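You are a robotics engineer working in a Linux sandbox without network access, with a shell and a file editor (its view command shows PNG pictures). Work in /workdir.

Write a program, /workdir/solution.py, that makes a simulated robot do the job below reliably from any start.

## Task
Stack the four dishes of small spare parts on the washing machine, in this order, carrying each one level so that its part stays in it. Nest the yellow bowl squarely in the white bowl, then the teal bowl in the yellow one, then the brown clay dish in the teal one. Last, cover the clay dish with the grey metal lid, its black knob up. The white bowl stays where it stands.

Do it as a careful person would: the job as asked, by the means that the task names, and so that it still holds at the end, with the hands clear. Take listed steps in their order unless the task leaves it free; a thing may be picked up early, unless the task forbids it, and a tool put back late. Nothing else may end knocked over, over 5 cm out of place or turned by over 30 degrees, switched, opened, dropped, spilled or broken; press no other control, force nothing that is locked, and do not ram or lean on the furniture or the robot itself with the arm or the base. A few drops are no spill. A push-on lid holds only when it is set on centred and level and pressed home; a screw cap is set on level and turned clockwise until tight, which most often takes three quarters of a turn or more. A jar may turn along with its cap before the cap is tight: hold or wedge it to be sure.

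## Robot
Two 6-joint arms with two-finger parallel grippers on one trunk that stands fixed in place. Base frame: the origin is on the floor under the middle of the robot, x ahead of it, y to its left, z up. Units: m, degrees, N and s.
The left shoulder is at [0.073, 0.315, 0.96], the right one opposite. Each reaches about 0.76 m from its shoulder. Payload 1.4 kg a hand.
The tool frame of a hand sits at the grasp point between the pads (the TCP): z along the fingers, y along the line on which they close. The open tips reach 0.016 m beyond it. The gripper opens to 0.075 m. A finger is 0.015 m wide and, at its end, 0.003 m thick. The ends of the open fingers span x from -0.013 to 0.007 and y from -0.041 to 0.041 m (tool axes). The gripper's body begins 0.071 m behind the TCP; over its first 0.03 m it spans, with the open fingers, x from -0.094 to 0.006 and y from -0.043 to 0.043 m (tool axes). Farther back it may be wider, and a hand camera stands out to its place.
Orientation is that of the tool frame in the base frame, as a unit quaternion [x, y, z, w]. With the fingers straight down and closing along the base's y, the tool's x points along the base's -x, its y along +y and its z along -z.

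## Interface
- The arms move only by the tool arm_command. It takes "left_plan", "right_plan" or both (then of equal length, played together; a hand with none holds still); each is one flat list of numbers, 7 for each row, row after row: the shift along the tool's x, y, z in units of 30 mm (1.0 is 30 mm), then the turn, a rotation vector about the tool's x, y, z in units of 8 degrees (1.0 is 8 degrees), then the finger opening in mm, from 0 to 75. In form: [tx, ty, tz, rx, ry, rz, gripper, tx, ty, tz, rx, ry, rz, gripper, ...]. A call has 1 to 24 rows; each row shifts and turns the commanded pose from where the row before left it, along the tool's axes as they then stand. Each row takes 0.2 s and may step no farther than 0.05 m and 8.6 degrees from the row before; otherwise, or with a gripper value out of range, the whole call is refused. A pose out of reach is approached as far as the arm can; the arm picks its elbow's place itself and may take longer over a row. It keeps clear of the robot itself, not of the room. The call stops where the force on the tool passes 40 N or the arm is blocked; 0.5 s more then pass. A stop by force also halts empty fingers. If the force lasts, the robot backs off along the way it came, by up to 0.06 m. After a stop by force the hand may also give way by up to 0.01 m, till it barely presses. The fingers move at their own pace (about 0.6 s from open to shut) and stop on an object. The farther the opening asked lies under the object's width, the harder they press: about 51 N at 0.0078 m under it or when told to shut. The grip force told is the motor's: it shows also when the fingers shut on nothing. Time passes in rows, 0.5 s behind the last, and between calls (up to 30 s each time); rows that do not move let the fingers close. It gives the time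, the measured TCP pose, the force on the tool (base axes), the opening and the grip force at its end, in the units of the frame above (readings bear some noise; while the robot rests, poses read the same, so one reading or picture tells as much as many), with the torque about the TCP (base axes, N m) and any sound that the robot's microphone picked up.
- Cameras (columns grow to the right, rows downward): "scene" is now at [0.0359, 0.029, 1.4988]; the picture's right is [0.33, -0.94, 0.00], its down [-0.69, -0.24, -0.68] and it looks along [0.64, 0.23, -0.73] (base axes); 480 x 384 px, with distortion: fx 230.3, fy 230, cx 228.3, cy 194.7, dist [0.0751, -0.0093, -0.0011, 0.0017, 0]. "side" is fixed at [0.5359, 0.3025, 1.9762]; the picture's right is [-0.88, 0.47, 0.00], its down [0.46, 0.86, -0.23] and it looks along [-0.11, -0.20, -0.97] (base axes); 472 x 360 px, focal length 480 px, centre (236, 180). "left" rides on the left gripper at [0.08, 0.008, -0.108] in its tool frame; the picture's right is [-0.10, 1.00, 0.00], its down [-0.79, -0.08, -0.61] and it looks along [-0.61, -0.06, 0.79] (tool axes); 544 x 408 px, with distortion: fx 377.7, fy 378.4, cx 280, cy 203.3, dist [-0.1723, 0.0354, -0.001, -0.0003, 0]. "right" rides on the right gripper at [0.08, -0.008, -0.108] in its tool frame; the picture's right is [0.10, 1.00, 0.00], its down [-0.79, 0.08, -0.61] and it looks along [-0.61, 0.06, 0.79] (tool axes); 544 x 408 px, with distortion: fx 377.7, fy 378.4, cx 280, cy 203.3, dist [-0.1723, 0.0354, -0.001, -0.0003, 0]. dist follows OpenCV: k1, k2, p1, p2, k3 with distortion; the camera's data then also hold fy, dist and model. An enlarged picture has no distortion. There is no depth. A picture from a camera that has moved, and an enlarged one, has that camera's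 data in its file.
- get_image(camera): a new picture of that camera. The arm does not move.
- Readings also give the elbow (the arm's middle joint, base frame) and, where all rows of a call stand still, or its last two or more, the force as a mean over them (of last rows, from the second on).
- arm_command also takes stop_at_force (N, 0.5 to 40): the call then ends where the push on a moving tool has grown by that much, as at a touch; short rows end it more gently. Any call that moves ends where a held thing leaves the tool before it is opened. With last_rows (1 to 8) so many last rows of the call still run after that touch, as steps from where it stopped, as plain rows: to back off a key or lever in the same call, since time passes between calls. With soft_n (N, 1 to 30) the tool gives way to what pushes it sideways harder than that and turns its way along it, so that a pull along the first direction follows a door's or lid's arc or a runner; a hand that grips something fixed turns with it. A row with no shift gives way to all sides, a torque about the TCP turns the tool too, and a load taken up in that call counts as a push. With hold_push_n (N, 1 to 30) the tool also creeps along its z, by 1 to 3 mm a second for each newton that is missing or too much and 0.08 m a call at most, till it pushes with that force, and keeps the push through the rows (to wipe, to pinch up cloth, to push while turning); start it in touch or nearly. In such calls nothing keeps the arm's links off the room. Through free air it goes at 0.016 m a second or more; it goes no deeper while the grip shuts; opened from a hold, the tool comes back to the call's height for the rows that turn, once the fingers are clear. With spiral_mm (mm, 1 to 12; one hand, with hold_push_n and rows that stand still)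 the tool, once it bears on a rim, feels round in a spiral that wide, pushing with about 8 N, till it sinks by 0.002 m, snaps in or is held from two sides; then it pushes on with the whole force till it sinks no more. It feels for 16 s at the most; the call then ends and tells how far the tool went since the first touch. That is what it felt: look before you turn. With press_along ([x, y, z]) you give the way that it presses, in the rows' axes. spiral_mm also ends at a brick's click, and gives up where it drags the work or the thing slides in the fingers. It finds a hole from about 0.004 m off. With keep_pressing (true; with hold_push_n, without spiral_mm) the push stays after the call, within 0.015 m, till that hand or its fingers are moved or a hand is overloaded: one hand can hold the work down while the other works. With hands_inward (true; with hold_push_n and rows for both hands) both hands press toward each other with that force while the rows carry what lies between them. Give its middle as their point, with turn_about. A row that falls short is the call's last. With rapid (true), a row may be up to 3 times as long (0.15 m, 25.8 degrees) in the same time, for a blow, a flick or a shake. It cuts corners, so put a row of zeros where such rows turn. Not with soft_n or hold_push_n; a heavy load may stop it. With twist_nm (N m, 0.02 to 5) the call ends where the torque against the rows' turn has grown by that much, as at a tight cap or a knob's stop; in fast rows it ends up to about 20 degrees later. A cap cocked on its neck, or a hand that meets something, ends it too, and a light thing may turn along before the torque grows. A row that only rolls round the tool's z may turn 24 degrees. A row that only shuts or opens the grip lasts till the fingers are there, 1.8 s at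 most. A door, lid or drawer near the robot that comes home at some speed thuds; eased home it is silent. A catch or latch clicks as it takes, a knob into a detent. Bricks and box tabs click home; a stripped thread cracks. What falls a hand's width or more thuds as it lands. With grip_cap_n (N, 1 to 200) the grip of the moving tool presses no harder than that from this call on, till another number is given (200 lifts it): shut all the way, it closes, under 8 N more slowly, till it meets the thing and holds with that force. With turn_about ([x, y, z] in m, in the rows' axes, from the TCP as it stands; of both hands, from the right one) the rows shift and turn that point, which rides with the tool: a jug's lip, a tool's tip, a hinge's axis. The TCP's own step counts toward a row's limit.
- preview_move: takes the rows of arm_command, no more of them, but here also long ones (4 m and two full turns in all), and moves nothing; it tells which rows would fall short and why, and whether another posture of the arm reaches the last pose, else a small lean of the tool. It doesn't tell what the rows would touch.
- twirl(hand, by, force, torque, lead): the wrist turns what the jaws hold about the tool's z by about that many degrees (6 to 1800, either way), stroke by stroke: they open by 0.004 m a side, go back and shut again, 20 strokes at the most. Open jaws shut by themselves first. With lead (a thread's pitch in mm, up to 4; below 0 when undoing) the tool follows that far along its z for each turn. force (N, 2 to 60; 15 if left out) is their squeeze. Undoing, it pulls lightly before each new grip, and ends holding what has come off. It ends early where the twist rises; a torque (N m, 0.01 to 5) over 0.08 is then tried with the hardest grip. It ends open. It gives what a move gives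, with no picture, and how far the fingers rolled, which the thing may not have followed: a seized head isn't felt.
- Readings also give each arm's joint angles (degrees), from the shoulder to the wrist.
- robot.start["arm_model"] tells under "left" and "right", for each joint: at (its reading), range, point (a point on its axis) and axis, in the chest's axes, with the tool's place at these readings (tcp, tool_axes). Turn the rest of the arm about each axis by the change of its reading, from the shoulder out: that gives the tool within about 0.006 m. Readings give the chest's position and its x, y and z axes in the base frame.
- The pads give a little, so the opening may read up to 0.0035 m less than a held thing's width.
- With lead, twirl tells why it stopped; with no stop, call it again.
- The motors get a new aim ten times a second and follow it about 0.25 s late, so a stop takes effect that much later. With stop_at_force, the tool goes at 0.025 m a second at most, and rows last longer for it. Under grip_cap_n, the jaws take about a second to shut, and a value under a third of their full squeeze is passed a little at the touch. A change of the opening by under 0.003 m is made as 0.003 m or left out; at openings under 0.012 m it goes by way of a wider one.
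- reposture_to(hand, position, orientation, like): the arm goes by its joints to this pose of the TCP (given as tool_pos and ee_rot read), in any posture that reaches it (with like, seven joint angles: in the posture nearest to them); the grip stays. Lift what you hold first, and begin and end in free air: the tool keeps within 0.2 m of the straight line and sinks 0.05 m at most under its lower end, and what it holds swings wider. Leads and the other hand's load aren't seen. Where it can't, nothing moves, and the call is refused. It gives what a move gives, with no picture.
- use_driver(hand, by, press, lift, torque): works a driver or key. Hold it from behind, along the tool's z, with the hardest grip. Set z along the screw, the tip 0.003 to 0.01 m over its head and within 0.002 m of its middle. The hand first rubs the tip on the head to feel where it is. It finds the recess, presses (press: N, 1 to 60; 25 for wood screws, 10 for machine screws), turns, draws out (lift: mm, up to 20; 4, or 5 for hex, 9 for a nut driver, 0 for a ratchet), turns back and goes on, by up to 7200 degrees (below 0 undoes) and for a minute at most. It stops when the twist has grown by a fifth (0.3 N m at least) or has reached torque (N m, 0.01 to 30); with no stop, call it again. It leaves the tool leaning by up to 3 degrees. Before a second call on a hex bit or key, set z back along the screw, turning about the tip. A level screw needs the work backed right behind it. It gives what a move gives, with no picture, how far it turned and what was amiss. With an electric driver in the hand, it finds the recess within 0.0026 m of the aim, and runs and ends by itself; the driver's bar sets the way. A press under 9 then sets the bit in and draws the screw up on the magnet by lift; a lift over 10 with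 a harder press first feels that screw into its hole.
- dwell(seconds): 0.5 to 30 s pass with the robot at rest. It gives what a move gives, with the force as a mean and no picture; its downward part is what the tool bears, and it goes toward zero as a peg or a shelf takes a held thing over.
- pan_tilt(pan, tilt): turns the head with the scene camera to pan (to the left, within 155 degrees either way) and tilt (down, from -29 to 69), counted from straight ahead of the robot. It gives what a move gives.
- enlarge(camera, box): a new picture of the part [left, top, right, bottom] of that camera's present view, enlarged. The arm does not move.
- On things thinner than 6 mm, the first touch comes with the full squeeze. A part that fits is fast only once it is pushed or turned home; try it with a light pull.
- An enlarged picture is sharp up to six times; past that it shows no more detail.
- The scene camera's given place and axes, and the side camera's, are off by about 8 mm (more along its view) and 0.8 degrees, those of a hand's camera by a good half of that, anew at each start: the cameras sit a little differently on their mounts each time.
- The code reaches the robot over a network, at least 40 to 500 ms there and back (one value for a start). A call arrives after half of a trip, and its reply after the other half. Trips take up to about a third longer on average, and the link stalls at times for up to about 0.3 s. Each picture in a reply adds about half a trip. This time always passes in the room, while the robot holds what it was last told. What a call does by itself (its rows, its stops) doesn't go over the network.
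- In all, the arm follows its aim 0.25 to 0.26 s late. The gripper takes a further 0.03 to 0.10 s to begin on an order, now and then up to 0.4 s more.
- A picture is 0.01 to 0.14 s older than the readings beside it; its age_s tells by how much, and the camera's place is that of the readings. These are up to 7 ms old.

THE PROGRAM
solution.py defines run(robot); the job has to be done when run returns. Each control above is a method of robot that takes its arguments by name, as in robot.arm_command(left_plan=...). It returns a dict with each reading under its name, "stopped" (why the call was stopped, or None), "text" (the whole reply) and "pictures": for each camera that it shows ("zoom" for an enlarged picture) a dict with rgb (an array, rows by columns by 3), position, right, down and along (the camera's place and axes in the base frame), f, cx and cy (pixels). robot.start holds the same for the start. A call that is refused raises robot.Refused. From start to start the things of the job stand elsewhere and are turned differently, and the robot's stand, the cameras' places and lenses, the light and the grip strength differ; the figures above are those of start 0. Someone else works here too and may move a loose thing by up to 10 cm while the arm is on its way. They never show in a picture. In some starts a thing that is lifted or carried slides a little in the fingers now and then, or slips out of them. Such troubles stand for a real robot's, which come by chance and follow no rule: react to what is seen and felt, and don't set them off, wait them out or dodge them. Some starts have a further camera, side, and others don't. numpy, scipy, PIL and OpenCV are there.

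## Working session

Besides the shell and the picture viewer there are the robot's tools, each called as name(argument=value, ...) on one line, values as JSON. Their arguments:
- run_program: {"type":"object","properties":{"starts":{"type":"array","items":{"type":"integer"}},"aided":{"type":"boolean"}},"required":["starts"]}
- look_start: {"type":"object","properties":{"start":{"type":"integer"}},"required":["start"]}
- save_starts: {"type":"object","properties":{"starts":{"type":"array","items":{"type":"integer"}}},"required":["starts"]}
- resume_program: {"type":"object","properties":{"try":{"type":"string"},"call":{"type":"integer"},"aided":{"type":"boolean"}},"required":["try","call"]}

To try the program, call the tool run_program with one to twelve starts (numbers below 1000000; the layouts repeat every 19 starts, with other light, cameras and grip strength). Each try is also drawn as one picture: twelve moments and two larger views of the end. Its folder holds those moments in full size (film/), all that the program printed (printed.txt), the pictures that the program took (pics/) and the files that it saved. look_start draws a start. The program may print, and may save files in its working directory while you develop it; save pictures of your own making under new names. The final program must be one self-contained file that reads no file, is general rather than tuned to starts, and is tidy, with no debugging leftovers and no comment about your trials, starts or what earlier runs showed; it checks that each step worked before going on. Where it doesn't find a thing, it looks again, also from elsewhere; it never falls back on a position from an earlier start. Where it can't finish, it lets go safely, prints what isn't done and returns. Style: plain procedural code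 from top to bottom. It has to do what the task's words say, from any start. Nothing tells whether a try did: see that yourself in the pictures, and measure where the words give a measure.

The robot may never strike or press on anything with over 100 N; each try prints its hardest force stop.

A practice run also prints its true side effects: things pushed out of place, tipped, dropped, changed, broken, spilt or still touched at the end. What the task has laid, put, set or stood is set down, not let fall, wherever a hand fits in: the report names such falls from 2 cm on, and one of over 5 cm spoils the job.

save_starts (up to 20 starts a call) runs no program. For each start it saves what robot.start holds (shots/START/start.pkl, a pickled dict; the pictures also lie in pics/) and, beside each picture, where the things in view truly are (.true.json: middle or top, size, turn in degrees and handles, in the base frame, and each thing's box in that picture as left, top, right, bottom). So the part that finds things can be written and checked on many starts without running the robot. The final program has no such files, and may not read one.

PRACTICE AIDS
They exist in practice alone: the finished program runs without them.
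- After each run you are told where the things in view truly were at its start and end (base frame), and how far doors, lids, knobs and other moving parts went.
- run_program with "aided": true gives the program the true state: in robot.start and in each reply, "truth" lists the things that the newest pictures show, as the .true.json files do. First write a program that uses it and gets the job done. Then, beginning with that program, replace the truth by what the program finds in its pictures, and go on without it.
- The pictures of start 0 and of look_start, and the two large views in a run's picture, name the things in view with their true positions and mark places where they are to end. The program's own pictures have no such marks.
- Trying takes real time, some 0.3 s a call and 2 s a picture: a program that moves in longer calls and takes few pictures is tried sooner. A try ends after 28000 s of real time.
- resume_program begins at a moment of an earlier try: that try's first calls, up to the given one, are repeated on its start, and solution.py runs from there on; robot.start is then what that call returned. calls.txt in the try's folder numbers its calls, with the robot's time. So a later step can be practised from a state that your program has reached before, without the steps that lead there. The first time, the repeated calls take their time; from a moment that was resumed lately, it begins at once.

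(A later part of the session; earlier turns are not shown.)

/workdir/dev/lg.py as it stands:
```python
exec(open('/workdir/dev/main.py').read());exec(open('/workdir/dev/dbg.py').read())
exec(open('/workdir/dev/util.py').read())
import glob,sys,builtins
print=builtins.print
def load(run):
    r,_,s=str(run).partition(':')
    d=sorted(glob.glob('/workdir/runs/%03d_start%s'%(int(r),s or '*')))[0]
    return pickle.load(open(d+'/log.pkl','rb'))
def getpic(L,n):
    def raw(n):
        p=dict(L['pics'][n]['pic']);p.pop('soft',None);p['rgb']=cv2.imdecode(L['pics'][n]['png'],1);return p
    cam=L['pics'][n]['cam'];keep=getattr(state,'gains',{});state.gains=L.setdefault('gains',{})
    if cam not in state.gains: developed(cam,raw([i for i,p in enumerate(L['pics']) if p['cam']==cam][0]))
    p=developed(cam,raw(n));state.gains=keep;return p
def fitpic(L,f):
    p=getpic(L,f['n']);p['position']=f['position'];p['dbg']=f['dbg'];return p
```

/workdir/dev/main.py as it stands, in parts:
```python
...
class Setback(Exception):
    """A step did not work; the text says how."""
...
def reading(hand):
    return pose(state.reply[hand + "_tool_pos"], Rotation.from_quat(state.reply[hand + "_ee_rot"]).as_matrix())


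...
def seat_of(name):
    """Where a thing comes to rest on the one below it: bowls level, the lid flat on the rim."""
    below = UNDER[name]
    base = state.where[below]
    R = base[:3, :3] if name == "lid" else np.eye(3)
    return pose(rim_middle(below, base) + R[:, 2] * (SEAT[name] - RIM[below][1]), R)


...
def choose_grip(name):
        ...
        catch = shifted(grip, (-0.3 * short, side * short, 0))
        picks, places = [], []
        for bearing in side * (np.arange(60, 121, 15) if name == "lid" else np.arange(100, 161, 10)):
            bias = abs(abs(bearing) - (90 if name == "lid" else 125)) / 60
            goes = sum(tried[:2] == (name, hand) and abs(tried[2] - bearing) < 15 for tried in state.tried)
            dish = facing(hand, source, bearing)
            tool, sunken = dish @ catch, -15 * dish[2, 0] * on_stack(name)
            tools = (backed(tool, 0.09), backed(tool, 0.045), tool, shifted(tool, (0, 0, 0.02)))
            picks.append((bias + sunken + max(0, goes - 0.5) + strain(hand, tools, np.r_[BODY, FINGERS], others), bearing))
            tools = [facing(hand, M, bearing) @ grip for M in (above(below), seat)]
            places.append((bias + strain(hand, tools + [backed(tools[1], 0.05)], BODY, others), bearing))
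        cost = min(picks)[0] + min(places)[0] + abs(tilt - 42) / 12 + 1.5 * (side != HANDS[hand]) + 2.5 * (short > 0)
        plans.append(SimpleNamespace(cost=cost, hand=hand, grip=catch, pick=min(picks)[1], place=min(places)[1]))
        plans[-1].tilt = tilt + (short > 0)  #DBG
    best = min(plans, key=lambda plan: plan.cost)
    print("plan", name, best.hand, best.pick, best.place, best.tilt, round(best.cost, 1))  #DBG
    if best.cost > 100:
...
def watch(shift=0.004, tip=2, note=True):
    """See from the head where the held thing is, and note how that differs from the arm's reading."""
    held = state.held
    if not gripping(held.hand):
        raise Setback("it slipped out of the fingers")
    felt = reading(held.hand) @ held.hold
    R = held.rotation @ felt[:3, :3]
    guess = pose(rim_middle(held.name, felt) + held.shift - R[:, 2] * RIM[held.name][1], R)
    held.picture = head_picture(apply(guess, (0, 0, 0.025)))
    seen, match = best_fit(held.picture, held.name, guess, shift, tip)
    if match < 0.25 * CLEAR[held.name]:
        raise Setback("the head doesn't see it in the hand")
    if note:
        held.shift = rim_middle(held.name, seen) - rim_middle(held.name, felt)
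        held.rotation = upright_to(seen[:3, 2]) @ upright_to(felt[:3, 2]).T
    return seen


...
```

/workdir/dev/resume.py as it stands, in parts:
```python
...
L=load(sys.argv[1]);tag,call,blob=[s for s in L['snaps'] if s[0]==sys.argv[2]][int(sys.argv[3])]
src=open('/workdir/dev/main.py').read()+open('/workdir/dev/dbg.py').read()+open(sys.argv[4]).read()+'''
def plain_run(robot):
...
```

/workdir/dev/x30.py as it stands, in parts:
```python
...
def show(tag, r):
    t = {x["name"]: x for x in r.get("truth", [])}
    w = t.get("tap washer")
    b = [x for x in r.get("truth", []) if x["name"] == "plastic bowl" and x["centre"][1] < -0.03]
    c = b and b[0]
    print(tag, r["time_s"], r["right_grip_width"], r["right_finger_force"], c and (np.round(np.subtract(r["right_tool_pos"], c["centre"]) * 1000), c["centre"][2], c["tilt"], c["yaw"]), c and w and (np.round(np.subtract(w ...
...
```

```bash
cd /workdir && awk '/snap begin teal/{f=1} f' runs/050_start112/dbg.txt | grep -v "bear \|down t" | cut -c1-215 | head -90
```

```text
snap begin teal call 107
plan teal right -100 -120 65 14.1
  fit 45 right teal d [ 5.9 -4.7 24. ] tilt [-2.3 -3.2] m 0.66 c 1 dbt 1.2 err [ 2.  8. 20.]
  fit 46 right teal d [ 1.8 -3.9 -0.4] tilt [-2.6 -3.6] m 0.68 c 1 dbt 1.7 err [ 4.  4. 20.]
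  fit 47 right teal d [-0.9 -1.  -1.2] tilt [-2.6 -3.6] m 0.53 c 1 dbt 0.5 err [ 3.  3. 18.]
  before close t 181.4 w 0.0451 0.0 F [-12.5, -3.2, -0.5] lag [-3.  5. -3.] | yellow [0.608, 0.137, 0.896] 2 52.0 | teal [0.73, -0.061, 0.883] 0 90.0 | part [0. 0.] 0
  touch t 186.3 w 0.0056 8.1 F [-4.8, -0.2, 0.4] lag [-3.  4. -5.] | yellow [0.608, 0.137, 0.896] 2 52.0 | teal [0.731, -0.063, 0.883] 0 89.0 | part [0. 0.] 0
  closed t 187.6 w 0.0052 15.1 F [-5.5, -0.8, 0.2] lag [-3.  4. -5.] | yellow [0.608, 0.137, 0.896] 2 52.0 | teal [0.731, -0.063, 0.883] 0 89.0 | part [0. 0.] 0
  fit 48 scene teal d [-0.2 -3.6  1.3] tilt [ 2.  -0.7] m 0.64 c 1 dbt 2.3 err [-8. 11. -3.]
  lifted t 192.1 w 0.0052 14.9 F [8.0, 1.5, -0.5] lag [ -5.   3. -10.] | yellow [0.608, 0.137, 0.896] 2 52.0 | teal [0.731, -0.064, 0.895] 0 90.0 | part [-1.  0.] 0
  !! t 196.0 stopped stopped in row 11 (right hand): the held thing left the tool; the commanded pose is now the measured one
The teal bowl: it slipped out of the fingers.
  SETBACK t 196.0 w 0.0 11.7 F [0.7, -0.4, 0.4] lag [0. 0. 0.] | yellow [0.608, 0.137, 0.896] 2 52.0 | teal [0.722, -0.007, 0.89] 16 88.0 | part [13. 28.] 21
  fit 49 scene teal d [-10.3  -3.5 -18.2] tilt [ 0.9 -2.1] m 0.10 c 0 dbt 5.1 err [-129.  152.   23.]
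  fit 50 scene teal d [5.4 1.6 6.7] tilt [-0.2 -0.4] m 0.06 c 1 dbt 7.0 err [ 10. -40.   3.]
  fit 50 scene teal d [-10.7  52.6   0.9] tilt [ 1.  -0.5] m 0.81 c 1 dbt 1.9 err [-6. 11. -3.]
   stands? teal [ 112.6 -143.6  -44.1] [ 1.  -0.5]
   stands? teal [ 112.6 -143.6  -44.1] [ 1.  -0.5]
  fit 51 scene yellow d [-0.7 -0.3  0.8] tilt [-0.3 -1.8] m 0.82 c 1 dbt 1.9 err [-7. 10. -0.]
   stands? yellow [-3.5  0.8 -3.6] [-0.3 -1.8]
  fit 52 scene clay d [ 0.  0. -0.] tilt [ 0.2 -0.5] m 0.67 c 1 dbt 1.8 err [-4. 12. -0.]
  fit 53 scene lid d [-0.   0.   0.1] tilt [ 0.2 -0.5] m 0.87 c 1 dbt 1.2 err [-6. 11. -2.]
snap begin teal call 136
plan teal left -100 -130 61 11.1
  fit 54 left teal d [  2.4 -16.5  18.2] tilt [-0.1  2.4] m 0.55 c 1 dbt 1.8 err [-3. -7. 15.]
  fit 55 left teal d [ 5.2 -2.5 -3.9] tilt [1.3 1. ] m 0.79 c 1 dbt 2.4 err [ 1. -9. 11.]
  !! t 240.4 left hand out of reach, approached as far as the arm can row 1 (row 1: the arm is stretched; short by 0.006 m and 1.0 degrees)
The teal bowl: the left arm didn't get there: out of reach.
  SETBACK t 240.4 w 0.0451 0.0 F [-6.8, 3.8, 0.1] lag [0. 0. 0.] | yellow [0.608, 0.137, 0.896] 2 52.0 | teal [0.704, -0.007, 0.883] 0 92.0 | part [13. 22.] 0
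  fit 56 scene teal d [-2.7 -1.5 -1.1] tilt [0.2 0.3] m 0.02 c 0 dbt 6.5 err [-106.  151.   41.]
  fit 56 scene teal d [-10.6  -2.9 -21.5] tilt [-2.  -2.9] m 0.11 c 0 dbt 5.6 err [-113.  152.   20.]
  fit 57 scene teal d [-15.7   0.8  -0. ] tilt [ 0.8 -0.6] m 0.82 c 1 dbt 1.7 err [-6. 11. -3.]
   stands? teal [  97.6 -142.5  -45. ] [ 0.8 -0.6]
   stands? teal [  97.6 -142.5  -45. ] [ 0.8 -0.6]
  fit 58 scene yellow d [ 0.2 -0.  -0.1] tilt [-0.2 -1.8] m 0.81 c 1 dbt 2.0 err [-7. 10. -0.]
   stands? yellow [-2.6  1.1 -3.7] [-0.2 -1.8]
  fit 59 scene clay d [-0.1 -0.1  0.1] tilt [ 0.2 -0.5] m 0.67 c 1 dbt 1.8 err [-4. 12. -0.]
  fit 60 scene lid d [ 0. -0. -0.] tilt [ 0.2 -0.5] m 0.86 c 1 dbt 1.2 err [-6. 11. -2.]
snap begin teal call 157
plan teal left -100 -130 61 7.6
  fit 61 left teal d [  7.1 -17.7  16.3] tilt [-1.2  2. ] m 0.52 c 1 dbt 1.3 err [ 2. -9. 13.]
  fit 62 left teal d [ 0.2 -2.2 -1.2] tilt [-1.1  1.8] m 0.77 c 1 dbt 2.1 err [  2. -11.  12.]
  fit 63 left teal d [ 0.2  0.9 -0. ] tilt [-1.   1.7] m 0.69 c 1 dbt 0.5 err [  3. -10.  12.]
  before close t 283.4 w 0.0451 0.1 F [8.2, -5.6, 0.3] lag [-0. -2. -6.] | yellow [0.608, 0.137, 0.896] 2 52.0 | teal [0.704, -0.007, 0.883] 0 92.0 | part [13. 22.] 0
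  touch t 288.4 w 0.0037 7.7 F [-6.9, 5.4, -0.1] lag [ -2.  -2. -10.] | yellow [0.608, 0.137, 0.896] 2 52.0 | teal [0.689, 0.005, 0.884] 2 112.0 | part [ 5. 25.] 2
  closed t 289.6 w 0.0037 16.1 F [0.6, 0.3, 1.2] lag [ -2.  -2. -10.] | yellow [0.608, 0.137, 0.896] 2 52.0 | teal [0.689, 0.005, 0.885] 2 112.0 | part [ 6. 25.] 2
  fit 64 scene teal d [-11.5   8.8  -3.2] tilt [-0.6 -3.7] m 0.19 c 0 dbt 5.2 err [-2. 10. -7.]
The teal bowl: the head doesn't see it in the hand.
  SETBACK t 292.8 w 0.0037 15.1 F [-0.2, 1.5, -2.8] lag [ -3.  -1. -19.] | yellow [0.608, 0.137, 0.896] 2 52.0 | teal [0.685, 0.006, 0.901] 2 113.0 | part [ 5. 26.] 2
  fit 65 scene teal d [-2.4 -1.3 -2.1] tilt [-0.   0.7] m 0.03 c 0 dbt 6.0 err [-94. 145.  39.]
  fit 65 scene teal d [ -3.2  -0.6 -27.5] tilt [-1.4 -2. ] m 0.12 c 0 dbt 14.5 err [-94. 147.  14.]
  fit 66 scene teal d [-11.2   6.3   0.2] tilt [ 0.9 -0.6] m 0.81 c 1 dbt 1.7 err [-6. 11. -3.]
   stands? teal [  86.2 -136.2  -44.7] [ 0.9 -0.6]
   stands? teal [  86.2 -136.2  -44.7] [ 0.9 -0.6]
  fit 67 scene yellow d [-0.  0. -0.] tilt [-0.3 -1.8] m 0.81 c 1 dbt 2.0 err [-7. 10. -0.]
   stands? yellow [-2.8  1.1 -3.8] [-0.3 -1.8]
  fit 68 scene clay d [ 0.  0. -0.] tilt [ 0.2 -0.5] m 0.67 c 1 dbt 1.8 err [-4. 12. -0.]
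  fit 69 scene lid d [ 0. -0. -0.] tilt [ 0.2 -0.5] m 0.86 c 1 dbt 1.2 err [-6. 11. -2.]
snap begin teal call 190
plan teal left -100 -130 60 6.3
  fit 70 left teal d [  9.2 -19.4  14.5] tilt [-1.8  2.2] m 0.61 c 1 dbt 1.1 err [  4. -10.  11.]
  fit 71 left teal d [-0.6  1.4 -0.7] tilt [-0.6  1.8] m 0.80 c 1 dbt 3.9 err [ 3. -8. 11.]
  fit 72 left teal d [-0.2  0.8 -0.4] tilt [-0.6  1.8] m 0.73 c 1 dbt 0.5 err [ 3. -8. 10.]
  before close t 343.7 w 0.0451 0.1 F [-10.2, 5.9, -1.2] lag [-2. -3. -6.] | yellow [0.608, 0.137, 0.896] 2 52.0 | teal [0.693, -0.001, 0.883] 0 109.0 | part [ 6. 24.] 0
  touch t 348.7 w 0.003 8.0 F [-4.1, 2.7, 0.2] lag [-2. -3. -8.] | yellow [0.608, 0.137, 0.896] 2 52.0 | teal [0.691, -0.001, 0.884] 2 110.0 | part [ 6. 27.] 2
  closed t 350.0 w 0.003 15.8 F [5.4, -3.1, 1.7] lag [-2. -4. -8.] | yellow [0.608, 0.137, 0.896] 2 52.0 | teal [0.691, -0.001, 0.884] 2 110.0 | part [ 5. 27.] 2
  fit 73 scene teal d [-2.1 -0.8  0.8] tilt [-1.6 -0.1] m 0.19 c 0 dbt 5.4 err [-6. 11. -3.]
The teal bowl: the head doesn't see it in the hand.
  SETBACK t 354.7 w 0.0026 14.8 F [-0.3, 0.6, -2.1] lag [ -2.  -1. -18.] | yellow [0.608, 0.137, 0.896] 2 52.0 | teal [0.684, 0.003, 0.896] 3 110.0 | part [ 6. 27.] 3
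  fit 74 scene teal d [-3.2 -1.3 -1.4] tilt [0.2 0.6] m 0.03 c 0 dbt 6.4 err [-97. 152.  40.]
  fit 74 scene teal d [ -3.   -0.4 -27.9] tilt [-1.6 -2. ] m 0.12 c 0 dbt 15.3 err [-96. 155.  14.]
  fit 75 scene teal d [ 1.9 -7.2 -0.1] tilt [ 0.9 -0.6] m 0.82 c 1 dbt 1.7 err [-6. 11. -3.]
   stands? teal [  88.1 -143.4  -44.7] [ 0.9 -0.6]
   stands? teal [  88.1 -143.4  -44.7] [ 0.9 -0.6]
  fit 76 scene yellow d [ 0.1  0.  -0.2] tilt [-0.3 -1.8] m 0.81 c 1 dbt 2.0 err [-7. 10. -1.]
   stands? yellow [-2.7  1.1 -4. ] [-0.3 -1.8]
  fit 77 scene clay d [ 0.  0. -0.] tilt [ 0.2 -0.5] m 0.67 c 1 dbt 1.8 err [-4. 12. -0.]
  fit 78 scene lid d [-0.  0.  0.] tilt [ 0.2 -0.5] m 0.86 c 1 dbt 1.2 err [-6. 11. -2.]
snap begin teal call 223
plan teal left -100 -130 60 8.4
  fit 79 left teal d [  8.  -19.7  15.2] tilt [-1.5  2.1] m 0.62 c 1 dbt 0.9 err [  3. -10.  12.]
  fit 80 left teal d [-0.7 -0.6 -1. ] tilt [-0.7  1.8] m 0.81 c 1 dbt 2.9 err [  2. -11.  11.]
  fit 81 left teal d [ 0.2  1.  -0.5] tilt [-0.7  1.8] m 0.71 c 1 dbt 0.5 err [  2. -10.  10.]
  before close t 406.4 w 0.0448 0.0 F [-9.5, 5.8, -0.4] lag [-1. -2. -8.] | yellow [0.608, 0.137, 0.896] 2 52.0 | teal [0.695, -0.008, 0.883] 0 105.0 | part [ 7. 26.] 0
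  touch t 411.6 w 0.0048 8.8 F [-1.1, 1.1, 0.9] lag [-2. -3. -9.] | yellow [0.608, 0.137, 0.896] 2 52.0 | teal [0.695, -0.012, 0.884] 1 104.0 | part [ 8. 26.] 1
  closed t 412.8 w 0.0044 15.1 F [-0.7, -0.4, 1.1] lag [-2. -3. -9.] | yellow [0.608, 0.137, 0.896] 2 52.0 | teal [0.695, -0.012, 0.884] 1 104.0 | part [ 8. 26.] 1
  fit 82 scene teal d [-1.2 -4.4  0.6] tilt [-0.3 -0. ] m 0.18 c 0 dbt 5.5 err [-7. 10. -2.]
The teal bowl: the head doesn't see it in the hand.
  SETBACK t 417.4 w 0.0044 15.1 F [-0.1, 0.1, -1.6] lag [ -5.  -0. -28.] | yellow [0.608, 0.137, 0.896] 2 52.0 | teal [0.683, -0.005, 0.9] 1 105.0 | part [ 8. 26.] 1
  fit 83 scene teal d [-2.6 -1.3 -1.5] tilt [0.2 0.7] m 0.02 c 0 dbt 6.8 err [-101.  166.   40.]
```

View /workdir/runs/050_start112/film.png

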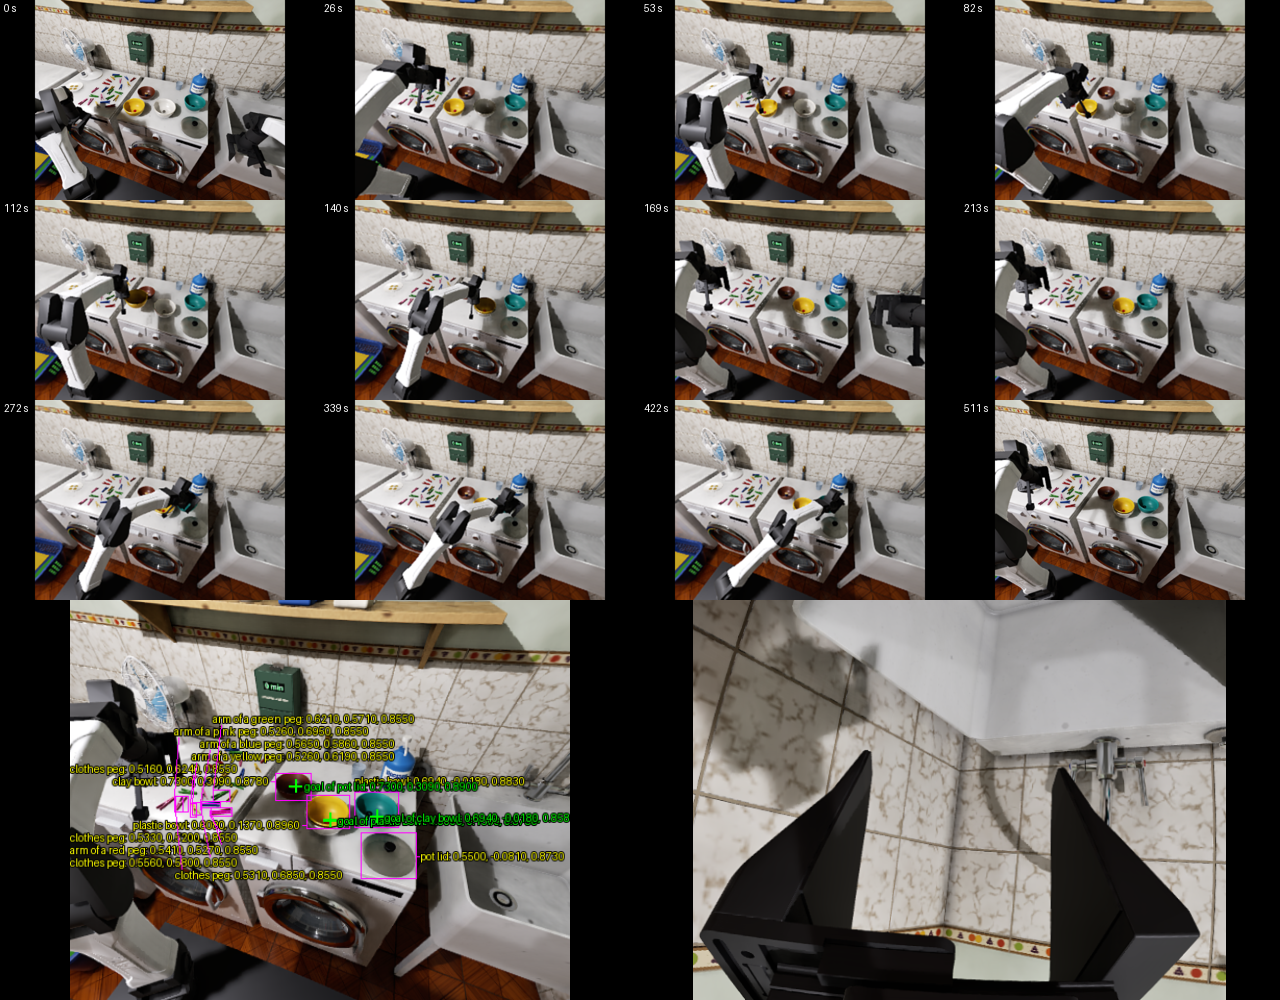

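```bash
cd /workdir && python3 - <<'E'
p='dev/main.py'; s=open(p).read()
def rep(a,b,n=1):
    global s
    assert s.count(a)==n,(a,s.count(a))
    s=s.replace(a,b)
rep('''    """See from the head where the held thing is, and note how that differs from the arm's reading."""
''','''    """See from the head where the held thing is, and note how that differs from the arm's reading.

    On the way the arm may hide it, and the reading has to do; over the stack it has to show.
    """
''')
rep('''        raise Setback("the head doesn't see it in the hand")
''','''        if np.linalg.norm((guess - seat_of(held.name))[:2, 3]) > 0.1:
            return guess
        raise Setback("the head doesn't see it in the hand")
''')
rep('max(0, goes - 0.5)','goes ** 3 / 2')
open(p,'w').write(s)
E
cat dev/resume.py; for s in 104 114; do grep "^plan\|stands\|The " runs/050_start$s/dbg.txt | cut -c1-100; done; grep -h "^reel" runs/050_start*/dbg.txt
```

```text
# usage: resume.py RUN:START TAG INDEX EXPFILE   (EXPFILE defines exp(plan))
exec(open('/workdir/dev/lg.py').read())
import base64,zlib
L=load(sys.argv[1]);tag,call,blob=[s for s in L['snaps'] if s[0]==sys.argv[2]][int(sys.argv[3])]
src=open('/workdir/dev/main.py').read()+open('/workdir/dev/dbg.py').read()+open(sys.argv[4]).read()+'''
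def plain_run(robot):
    import base64, zlib
    keep, plan = pickle.loads(zlib.decompress(base64.b64decode(%r)))
    vars(state).update(keep)
    state.robot, state.reply = robot, robot.start
    CALLS[0] = %d
    if "left_tool_pos" not in state.reply:
        state.reply = robot.dwell(seconds=0.5)
    exp(plan)
'''%(base64.b64encode(zlib.compress(blob)),call)
open('/workdir/solution.py','w').write(src)
print('call',call,[(s[0],s[1]) for s in L['snaps']])
plan yellow left 120 120 40 0.3
   stands? yellow [ 0.8 -0.1 -0.2] [-0.5 -0.1]
   stands? yellow [ 0.8 -0.1 -0.2] [-0.5 -0.1]
plan teal right -130 -120 65 7.3
   stands? teal [ 1.3  1.1 -3.4] [-0.3 -0.3]
   stands? teal [ 1.3  1.1 -3.4] [-0.3 -0.3]
plan clay left 120 120 50 1.1
   stands? clay [ 1.7 -1.1  1.9] [-3.8 -0.1]
   stands? clay [ 1.7 -1.1  1.9] [-3.8 -0.1]
plan lid left 90 90 55 2.5
   stands? lid [ 3.8 -0.6 -0.4] [-3.9 -0.1]
plan yellow left 120 120 40 0.3
   stands? yellow [ 0.2 -0.3 -0.7] [-1.  -0.4]
   stands? yellow [ 0.2 -0.3 -0.7] [-1.  -0.4]
plan teal right -110 -120 50 1.0
   stands? teal [ 0.6  0.6 -6.7] [ 0.4 -0.7]
   stands? teal [ 0.6  0.6 -6.7] [ 0.4 -0.7]
plan clay left 120 120 40 0.3
   stands? clay [-0.3 -0.7  2.3] [-1.   5.4]
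   stands? clay [-0.3 -0.7  2.3] [-1.   5.4]
plan clay right -120 -130 65 1.0
   stands? clay [-2.6 -0.4  4.9] [ 0.2 -0.1]
   stands? clay [-2.6 -0.4  4.9] [ 0.2 -0.1]
plan lid left 90 90 40 0.4
   stands? lid [-2.7 -1.3  2.3] [ 0.2 -0.3]
reel (array([0.619, 0.113, 0.959]), array([-0.06, -0.  ,  1.  ]))
reel (array([ 0.568, -0.029,  0.955]), array([0.02, 0.01, 1.  ]))
reel (array([0.608, 0.063, 0.961]), array([0.08, 0.05, 1.  ]))
reel (array([0.57 , 0.05 , 0.971]), array([-0.  ,  0.02,  1.  ]))
reel (array([0.469, 0.042, 0.957]), array([-0.01,  0.02,  1.  ]))
reel (array([0.607, 0.113, 0.968]), array([0.02, 0.09, 1.  ]))
reel (array([0.55 , 0.012, 0.981]), array([0.01, 0.02, 1.  ]))
reel (array([0.601, 0.035, 0.967]), array([0.03, 0.02, 1.  ]))
reel (array([0.524, 0.079, 0.96 ]), array([-0.04,  0.  ,  1.  ]))
reel (array([0.522, 0.109, 0.957]), array([0.01, 0.  , 1.  ]))
reel (array([0.543, 0.05 , 0.978]), array([-0.07,  0.01,  1.  ]))
```

```bash
cd /workdir && printf '\ndef exp(plan):\n    state.goes[ORDER[len(state.stack)]] -= 1\n    stack_up()\n    print(state.stack, state.part_kept)\n' > dev/z1.py && python3 dev/resume.py 50:112 "begin teal" 1 dev/z1.py
```

```text
call 136 [('begin yellow', 18), ('begin yellow', 49), ('over yellow', 72), ('begin teal', 107), ('begin teal', 136), ('begin teal', 157), ('begin teal', 190), ('begin teal', 223), ('begin teal', 256)]
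```

resume_program(try="050_start112", call=136, aided=true)

```text
start 112: the program ran to its end; ended at 584 s after 233 calls; force stops 0; side effects: button tipped; reel tipped; washer tipped; picture: runs/051_start112/film.png
truly, at the start (base frame, m): plastic bowl middle [0.55, 0.329, 0.883], turned 90.0 degrees; breakfast bowl top [0.61, 0.129, 0.855], turned 90.0 degrees; plastic bowl middle [0.73, -0.061, 0.883], turned 90.0 degrees; mill bowl top [0.55, 0.329, 0.855], turned 90.0 degrees; clay bowl middle [0.73, 0.309, 0.878], turned 90.0 degrees; fruit bowl top [0.73, -0.061, 0.855], turned 90.0 degrees; pot lid middle [0.55, -0.081, 0.873], turned 90.0 degrees; tumble dryer power button middle [0.434, 0.62, 0.76], slid to -0.0 (shut 0.0, open 0.002); tumble dryer start button middle [0.434, 0.515, 0.76], slid to -0.0 (shut 0.0, open 0.002); washing machine start button middle [0.454, -0.125, 0.76], slid to -0.0 (shut 0.0, open 0.002); clothes peg middle [0.516, 0.624, 0.855], turned 53.0 degrees; arm of a yellow peg middle [0.526, 0.619, 0.855], turned to -0.0 degrees (shut 0.0, open 22.0); clothes peg middle [0.533, 0.52, 0.855], turned 121.0 degrees; tumble dryer program dial middle [0.426, 0.775, 0.776], turned to -0.0 degrees (shut 0.0, open 315.0); arm of a red peg middle [0.541, 0.527, 0.855], turned to -0.0 degrees (shut 0.0, open 22.0); clothes peg middle [0.531, 0.685, 0.855], turned -164.0 degrees
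truly, at the end (base frame, m): plastic bowl middle [0.608, 0.136, 0.896], turned 53.0 degrees; breakfast bowl top [0.606, 0.136, 0.855], turned 90.0 degrees; plastic bowl middle [0.608, 0.136, 0.923], turned 89.0 degrees; mill bowl top [0.608, 0.136, 0.868], turned 53.0 degrees; clay bowl middle [0.609, 0.136, 0.96], turned 56.0 degrees; fruit bowl top [0.608, 0.136, 0.895], turned 89.0 degrees; pot lid middle [0.607, 0.137, 1.011], turned 113.0 degrees; clothes peg middle [0.533, 0.52, 0.855], turned 121.0 degrees; arm of a red peg middle [0.541, 0.527, 0.855], turned to -0.0 degrees (shut 0.0, open 22.0); clothes peg middle [0.516, 0.624, 0.855], turned 53.0 degrees; arm of a yellow peg middle [0.526, 0.619, 0.855], turned to -0.0 degrees (shut 0.0, open 22.0); clothes peg middle [0.556, 0.58, 0.855], turned 113.0 degrees; arm of a blue peg middle [0.565, 0.586, 0.855], turned to -0.0 degrees (shut 0.0, open 22.0); clothes peg middle [0.531, 0.685, 0.855], turned -164.0 degrees; arm of a pink peg middle [0.526, 0.695, 0.855], turned to -0.0 degrees (shut 0.0, open 22.0); arm of a green peg middle [0.621, 0.571, 0.855], turned to -0.0 degrees (shut 0.0, open 22.0)
truly, parts that move: tumble dryer power button slides from 0 (shut) to 2 (open) mm: -0 at the start, -0 to -0 on the way, -0 at the end; tumble dryer start button slides from 0 (shut) to 2 (open) mm: -0 at the start, -0 to -0 on the way, -0 at the end; washing machine start button slides from 0 (shut) to 2 (open) mm: -0 at the start, -0 to -0 on the way, -0 at the end; arm of a yellow peg turns from 0 (shut) to 22 (open) degrees: -0 at the start, -0 to -0 on the way, -0 at the end; tumble dryer program dial turns from 0 (shut) to 315 (open) degrees: -0 at the start, -0 to -0 on the way, -0 at the end; arm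 of a red peg turns from 0 (shut) to 22 (open) degrees: -0 at the start, -0 to -0 on the way, -0 at the end; arm of a pink peg turns from 0 (shut) to 22 (open) degrees: -0 at the start, -0 to -0 on the way, -0 at the end; washing machine power button slides from 0 (shut) to 2 (open) mm: -0 at the start, -0 to -0 on the way, -0 at the end
  !! t 348.6 stopped stopped in row 15 (left hand): the held thing left the tool; the commanded pose is now the measured
The clay dish: it slipped out of the fingers.
The reel: no hand can reach it there.
The reel: no hand can reach it there.
The reel: no hand can reach it there.
The reel: no hand can reach it there.
The reel: no hand can reach it there.
The reel: no hand can reach it there.
```

```bash
cd /workdir && grep -v "bear \|fit " runs/051_start112/dbg.txt | cut -c1-225 | awk '/down t/{n++; if(n%4) next} 1' | head -70; grep -B6 -A3 "SETBACK" runs/050_start112/dbg.txt | head -12 | cut -c1-225
```

```text
snap begin teal call 136
plan teal left -100 -130 61 11.1
  before close t 244.2 w 0.0451 0.1 F [7.0, -4.9, 0.1] lag [-2. -2.  8.] | yellow [0.608, 0.137, 0.896] 2 52.0 | teal [0.718, -0.009, 0.883] 0 92.0 | part [12. 23.] 0
  touch t 248.8 w 0.0033 17.5 F [8.4, -4.9, 1.6] lag [-1. -2.  7.] | yellow [0.608, 0.137, 0.896] 2 52.0 | teal [0.713, 0.001, 0.884] 2 105.0 | part [ 9. 25.] 2
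  closed t 250.1 w 0.0033 18.1 F [7.3, -5.4, 0.7] lag [-1. -2.  7.] | yellow [0.608, 0.137, 0.896] 2 52.0 | teal [0.713, 0.001, 0.884] 2 105.0 | part [ 9. 25.] 2
  lifted t 253.8 w 0.0033 18.1 F [-0.1, 0.2, -2.8] lag [ -4.   1. -11.] | yellow [0.608, 0.137, 0.896] 2 52.0 | teal [0.695, 0.014, 0.9] 2 106.0 | part [ 8. 25.] 2
  beside t 263.8 w 0.0026 12.6 F [0.9, -1.2, 1.7] lag [-3.  1.  1.] | yellow [0.608, 0.137, 0.896] 2 52.0 | teal [0.674, 0.029, 0.994] 4 79.0 | part [21. 12.] 176
  way t 266.9 w 0.0026 12.6 F [6.4, -2.2, 0.8] lag [-4.  0. -7.] | yellow [0.608, 0.137, 0.896] 2 52.0 | teal [0.652, 0.059, 0.98] 1 82.0 | part [20. 14.] 179
  way t 270.1 w 0.0026 12.5 F [8.1, -2.5, 1.4] lag [-3.  1. -6.] | yellow [0.608, 0.137, 0.896] 2 52.0 | teal [0.608, 0.137, 0.991] 3 88.0 | part [19. 16.] 177
   over [0.  0.4 5.1] 1.5
snap over teal call 164
  down t 281.9 w 0.0026 11.8 F [-0.2, 0.2, 1.4] lag [-4.  1. -4.] | yellow [0.608, 0.137, 0.896] 2 52.0 | teal [0.609, 0.137, 0.936] 1 88.0 | part [19. 15.] 179
  down t 289.3 w 0.0026 13.0 F [3.5, 0.7, 3.3] lag [-5. -0. -1.] | yellow [0.608, 0.136, 0.896] 1 53.0 | teal [0.608, 0.135, 0.924] 2 88.0 | part [19. 16.] 178
  seated t 292.9 w 0.0026 12.2 F [2.3, -0.2, -2.9] lag [-1.  0. -0.] | yellow [0.608, 0.136, 0.896] 2 52.0 | teal [0.607, 0.135, 0.924] 2 88.0 | part [19. 16.] 178
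  clear t 310.6 w 0.0751 0.1 F [-0.2, -0.4, -0.2] lag [-0.  1.  0.] | yellow [0.608, 0.136, 0.896] 1 52.0 | teal [0.608, 0.135, 0.923] 1 88.0
   stands? teal [ 0.7  0.1 -2.9] [-0.2  0.6]
   stands? teal [ 0.7  0.1 -2.9] [-0.2  0.6]
snap begin clay call 198
plan clay left 120 120 50 0.9
  before close t 333.2 w 0.0451 0.1 F [-1.8, -0.7, -0.4] lag [ 0. -2.  3.] | teal [0.608, 0.135, 0.923] 1 88.0 | clay [0.73, 0.309, 0.878] 0 90.0 | part [0. 0.] 0
  touch t 338.0 w 0.0059 7.2 F [-1.2, -0.6, 1.4] lag [ 1. -3.  2.] | teal [0.608, 0.135, 0.923] 1 88.0 | clay [0.732, 0.313, 0.878] 0 94.0 | part [0. 0.] 0
  closed t 339.3 w 0.0052 55.0 F [-3.1, -0.9, 0.0] lag [ 1. -3.  2.] | teal [0.608, 0.135, 0.923] 1 88.0 | clay [0.732, 0.313, 0.878] 0 95.0 | part [0. 0.] 0
  lifted t 343.7 w 0.0052 54.8 F [-9.6, -0.1, -5.2] lag [-13.  -1. -21.] | teal [0.608, 0.135, 0.923] 1 88.0 | clay [0.73, 0.315, 0.888] 1 95.0 | part [0. 0.] 1
  !! t 348.6 stopped stopped in row 15 (left hand): the held thing left the tool; the commanded pose is now the measured one
The clay dish: it slipped out of the fingers.
  SETBACK t 348.6 w 0.0 0.1 F [-0.3, -0.4, -0.1] lag [0. 0. 0.] | teal [0.608, 0.135, 0.923] 1 88.0 | clay [0.675, 0.359, 0.878] 0 95.0 | part [-18.   4.] 90
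   stands? clay [ 68.6 223.8 -77. ] [ 0.2 -0.3]
   stands? clay [ 68.6 223.8 -77. ] [ 0.2 -0.3]
   stands? teal [ 1.2  2.3 -3.8] [-0.3  0.5]
snap begin clay call 230
plan clay left 140 120 40 0.5
  before close t 399.4 w 0.0451 0.0 F [-4.4, 0.0, -1.1] lag [-1.  0.  2.] | teal [0.608, 0.135, 0.923] 1 88.0 | clay [0.675, 0.359, 0.878] 0 95.0 | part [-13.   3.] 90
  touch t 404.0 w 0.0096 19.1 F [-1.7, -0.5, 0.0] lag [-1. -0.  1.] | teal [0.608, 0.135, 0.923] 1 88.0 | clay [0.676, 0.359, 0.878] 0 97.0 | part [-13.   4.] 90
  closed t 405.3 w 0.0092 44.4 F [-2.1, -0.3, 0.5] lag [-0. -1.  1.] | teal [0.608, 0.135, 0.923] 1 88.0 | clay [0.677, 0.359, 0.878] 0 97.0 | part [-14.   4.] 90
  lifted t 409.6 w 0.0092 43.3 F [-5.7, 0.6, -5.5] lag [-13.  -1. -18.] | teal [0.608, 0.135, 0.923] 1 88.0 | clay [0.676, 0.361, 0.888] 2 97.0 | part [23. -6.] 89
  beside t 419.1 w 0.0092 43.2 F [6.7, 1.6, -0.6] lag [ -9.   3. -26.] | teal [0.608, 0.135, 0.923] 1 88.0 | clay [0.642, 0.357, 1.001] 1 77.0 | part [-20.  12.] 91
  way t 423.1 w 0.0092 42.6 F [6.5, 1.4, -0.5] lag [ -9.   3. -25.] | teal [0.608, 0.135, 0.923] 1 88.0 | clay [0.631, 0.292, 1.007] 0 71.0 | part [-13.  11.] 90
  way t 428.0 w 0.0092 42.8 F [-0.5, 0.2, -1.6] lag [ -8.   4. -19.] | teal [0.608, 0.135, 0.923] 1 88.0 | clay [0.607, 0.141, 1.014] 2 55.0 | part [-12.  17.] 88
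   over [2.1 5.5 5.7] 2.4
   over [-0.8 -1.5  0.1] 0.2
snap over clay call 266
  down t 439.4 w 0.0092 42.9 F [5.3, -2.0, 0.2] lag [-11.   3. -25.] | teal [0.608, 0.135, 0.923] 1 88.0 | clay [0.602, 0.136, 0.969] 1 55.0 | part [-11.  16.] 91
  down t 447.0 w 0.0092 43.2 F [-2.7, 0.2, -4.1] lag [ -8.   2. -20.] | teal [0.608, 0.136, 0.923] 1 88.0 | clay [0.608, 0.136, 0.96] 1 55.0 | part [-13.  18.] 90
  down t 454.8 w 0.0092 43.1 F [-0.9, 0.3, 0.8] lag [-2.  0. -5.] | teal [0.608, 0.136, 0.923] 1 88.0 | clay [0.608, 0.136, 0.96] 2 55.0 | part [-13.  19.] 90
  seated t 458.6 w 0.0092 42.8 F [-1.4, 0.7, 1.0] lag [ 0.  0. -1.] | teal [0.608, 0.136, 0.923] 1 88.0 | clay [0.608, 0.136, 0.96] 2 55.0 | part [-13.  20.] 90
  clear t 476.1 w 0.0747 0.0 F [-3.1, -2.2, -4.3] lag [ 1. -1. -1.] | teal [0.608, 0.136, 0.923] 0 89.0 | clay [0.609, 0.136, 0.96] 1 55.0
   stands? clay [ 1.4 -0.1  5. ] [0.1 0.5]
reel (array([0.591, 0.163, 0.95 ]), array([ 0.81,  0.59, -0.02]))
   stands? clay [ 1.4 -0.1  5. ] [0.1 0.5]
The reel: no hand can reach it there.
  SETBACK t 476.1 w 0.0747 0.0 F [-3.1, -2.2, -4.3] lag [ 1. -1. -1.] | teal [0.608, 0.136, 0.923] 0 89.0 | clay [0.609, 0.136, 0.96] 1 55.0
reel (array([0.592, 0.163, 0.95 ]), array([ 0.81,  0.59, -0.02]))
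   stands? clay [ 1.6 -0.1  4.7] [0.1 0.4]
The reel: no hand can reach it there.
  SETBACK t 476.1 w 0.0747 0.0 F [-3.1, -2.2, -4.3] lag [ 1. -1. -1.] | teal [0.608, 0.136, 0.923] 0 89.0 | clay [0.609, 0.136, 0.96] 1 55.0
reel (array([0.591, 0.163, 0.95 ]), array([ 0.81,  0.59, -0.02]))
   stands? clay [ 1.6 -0.1  4.7] [0.1 0.4]
The reel: no hand can reach it there.
  SETBACK t 476.1 w 0.0747 0.0 F [-3.1, -2.2, -4.3] lag [ 1. -1. -1.] | teal [0.608, 0.136, 0.923] 0 89.0 | clay [0.609, 0.136, 0.96] 1 55.0
reel (array([0.592, 0.163, 0.95 ]), array([ 0.81,  0.59, -0.02]))
   stands? clay [ 1.5 -0.1  4.7] [0.1 0.4]
The reel: no hand can reach it there.
  SETBACK t 476.1 w 0.0747 0.0 F [-3.1, -2.2, -4.3] lag [ 1. -1. -1.] | teal [0.608, 0.136, 0.923] 0 89.0 | clay [0.609, 0.136, 0.96] 1 55.0
reel (array([0.592, 0.163, 0.95 ]), array([ 0.81,  0.59, -0.02]))
   stands? clay [ 1.5 -0.1  4.7] [0.1 0.4]
The reel: no hand can reach it there.
  SETBACK t 476.1 w 0.0747 0.0 F [-3.1, -2.2, -4.3] lag [ 1. -1. -1.] | teal [0.608, 0.136, 0.923] 0 89.0 | clay [0.609, 0.136, 0.96] 1 55.0
reel (array([0.592, 0.163, 0.95 ]), array([ 0.81,  0.59, -0.02]))
   stands? clay [ 1.6 -0.1  4.7] [0.1 0.4]
The reel: no hand can reach it there.
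  touch t 44.1 w 0.0056 8.4 F [-2.3, 0.8, 0.6] lag [ 1. -0.  0.] | white [0.61, 0.129, 0.883] -1 90.0 | yellow [0.557, 0.33, 0.884] 2 95.0 | part [-1. -1.] 2
  closed t 45.3 w 0.0056 15.6 F [-2.5, -0.9, -0.3] lag [ 1. -0.  0.] | white [0.61, 0.129, 0.883] -1 90.0 | yellow [0.557, 0.33, 0.885] 2 95.0 | part [ 0. -1.] 2
  fit 15 scene yellow d [7.3 2.3 0.3] tilt [-0.3  0.8] m 0.71 c 1 dbt 2.3 err [-6. 10.  1.]
  lifted t 49.5 w 0.0056 15.3 F [3.6, 0.2, 1.2] lag [-2.  0. -0.] | white [0.61, 0.129, 0.883] -1 90.0 | yellow [0.557, 0.332, 0.903] 2 96.0 | part [-1. -1.] 2
  !! t 53.1 stopped stopped in row 9 (left hand): the held thing left the tool; the commanded pose is now the measured one
The yellow bowl: it slipped out of the fingers.
  SETBACK t 53.1 w 0.0 10.9 F [0.2, 0.7, -0.1] lag [0. 0. 0.] | white [0.61, 0.129, 0.883] -1 90.0 | yellow [0.525, 0.371, 0.883] 0 102.0 | part [-11.  21.] 180
  fit 16 scene yellow d [-6.4  0.2 -8.7] tilt [ 1.4 -0.3] m 0.11 c 0 dbt 4.7 err [  71. -231.    8.]
  fit 17 scene yellow d [-1.6 -0.3  1.4] tilt [-0.1 -1.6] m 0.04 c 1 dbt 6.5 err [ 17. -32.   3.]
  fit 17 scene yellow d [-23.7  42.6  -1.1] tilt [ 0.7 -0.3] m 0.77 c 1 dbt 1.9 err [-6. 11.  0.]
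--
  touch t 186.3 w 0.0056 8.1 F [-4.8, -0.2, 0.4] lag [-3.  4. -5.] | yellow [0.608, 0.137, 0.896] 2 52.0 | teal [0.731, -0.063, 0.883] 0 89.0 | part [0. 0.] 0
```

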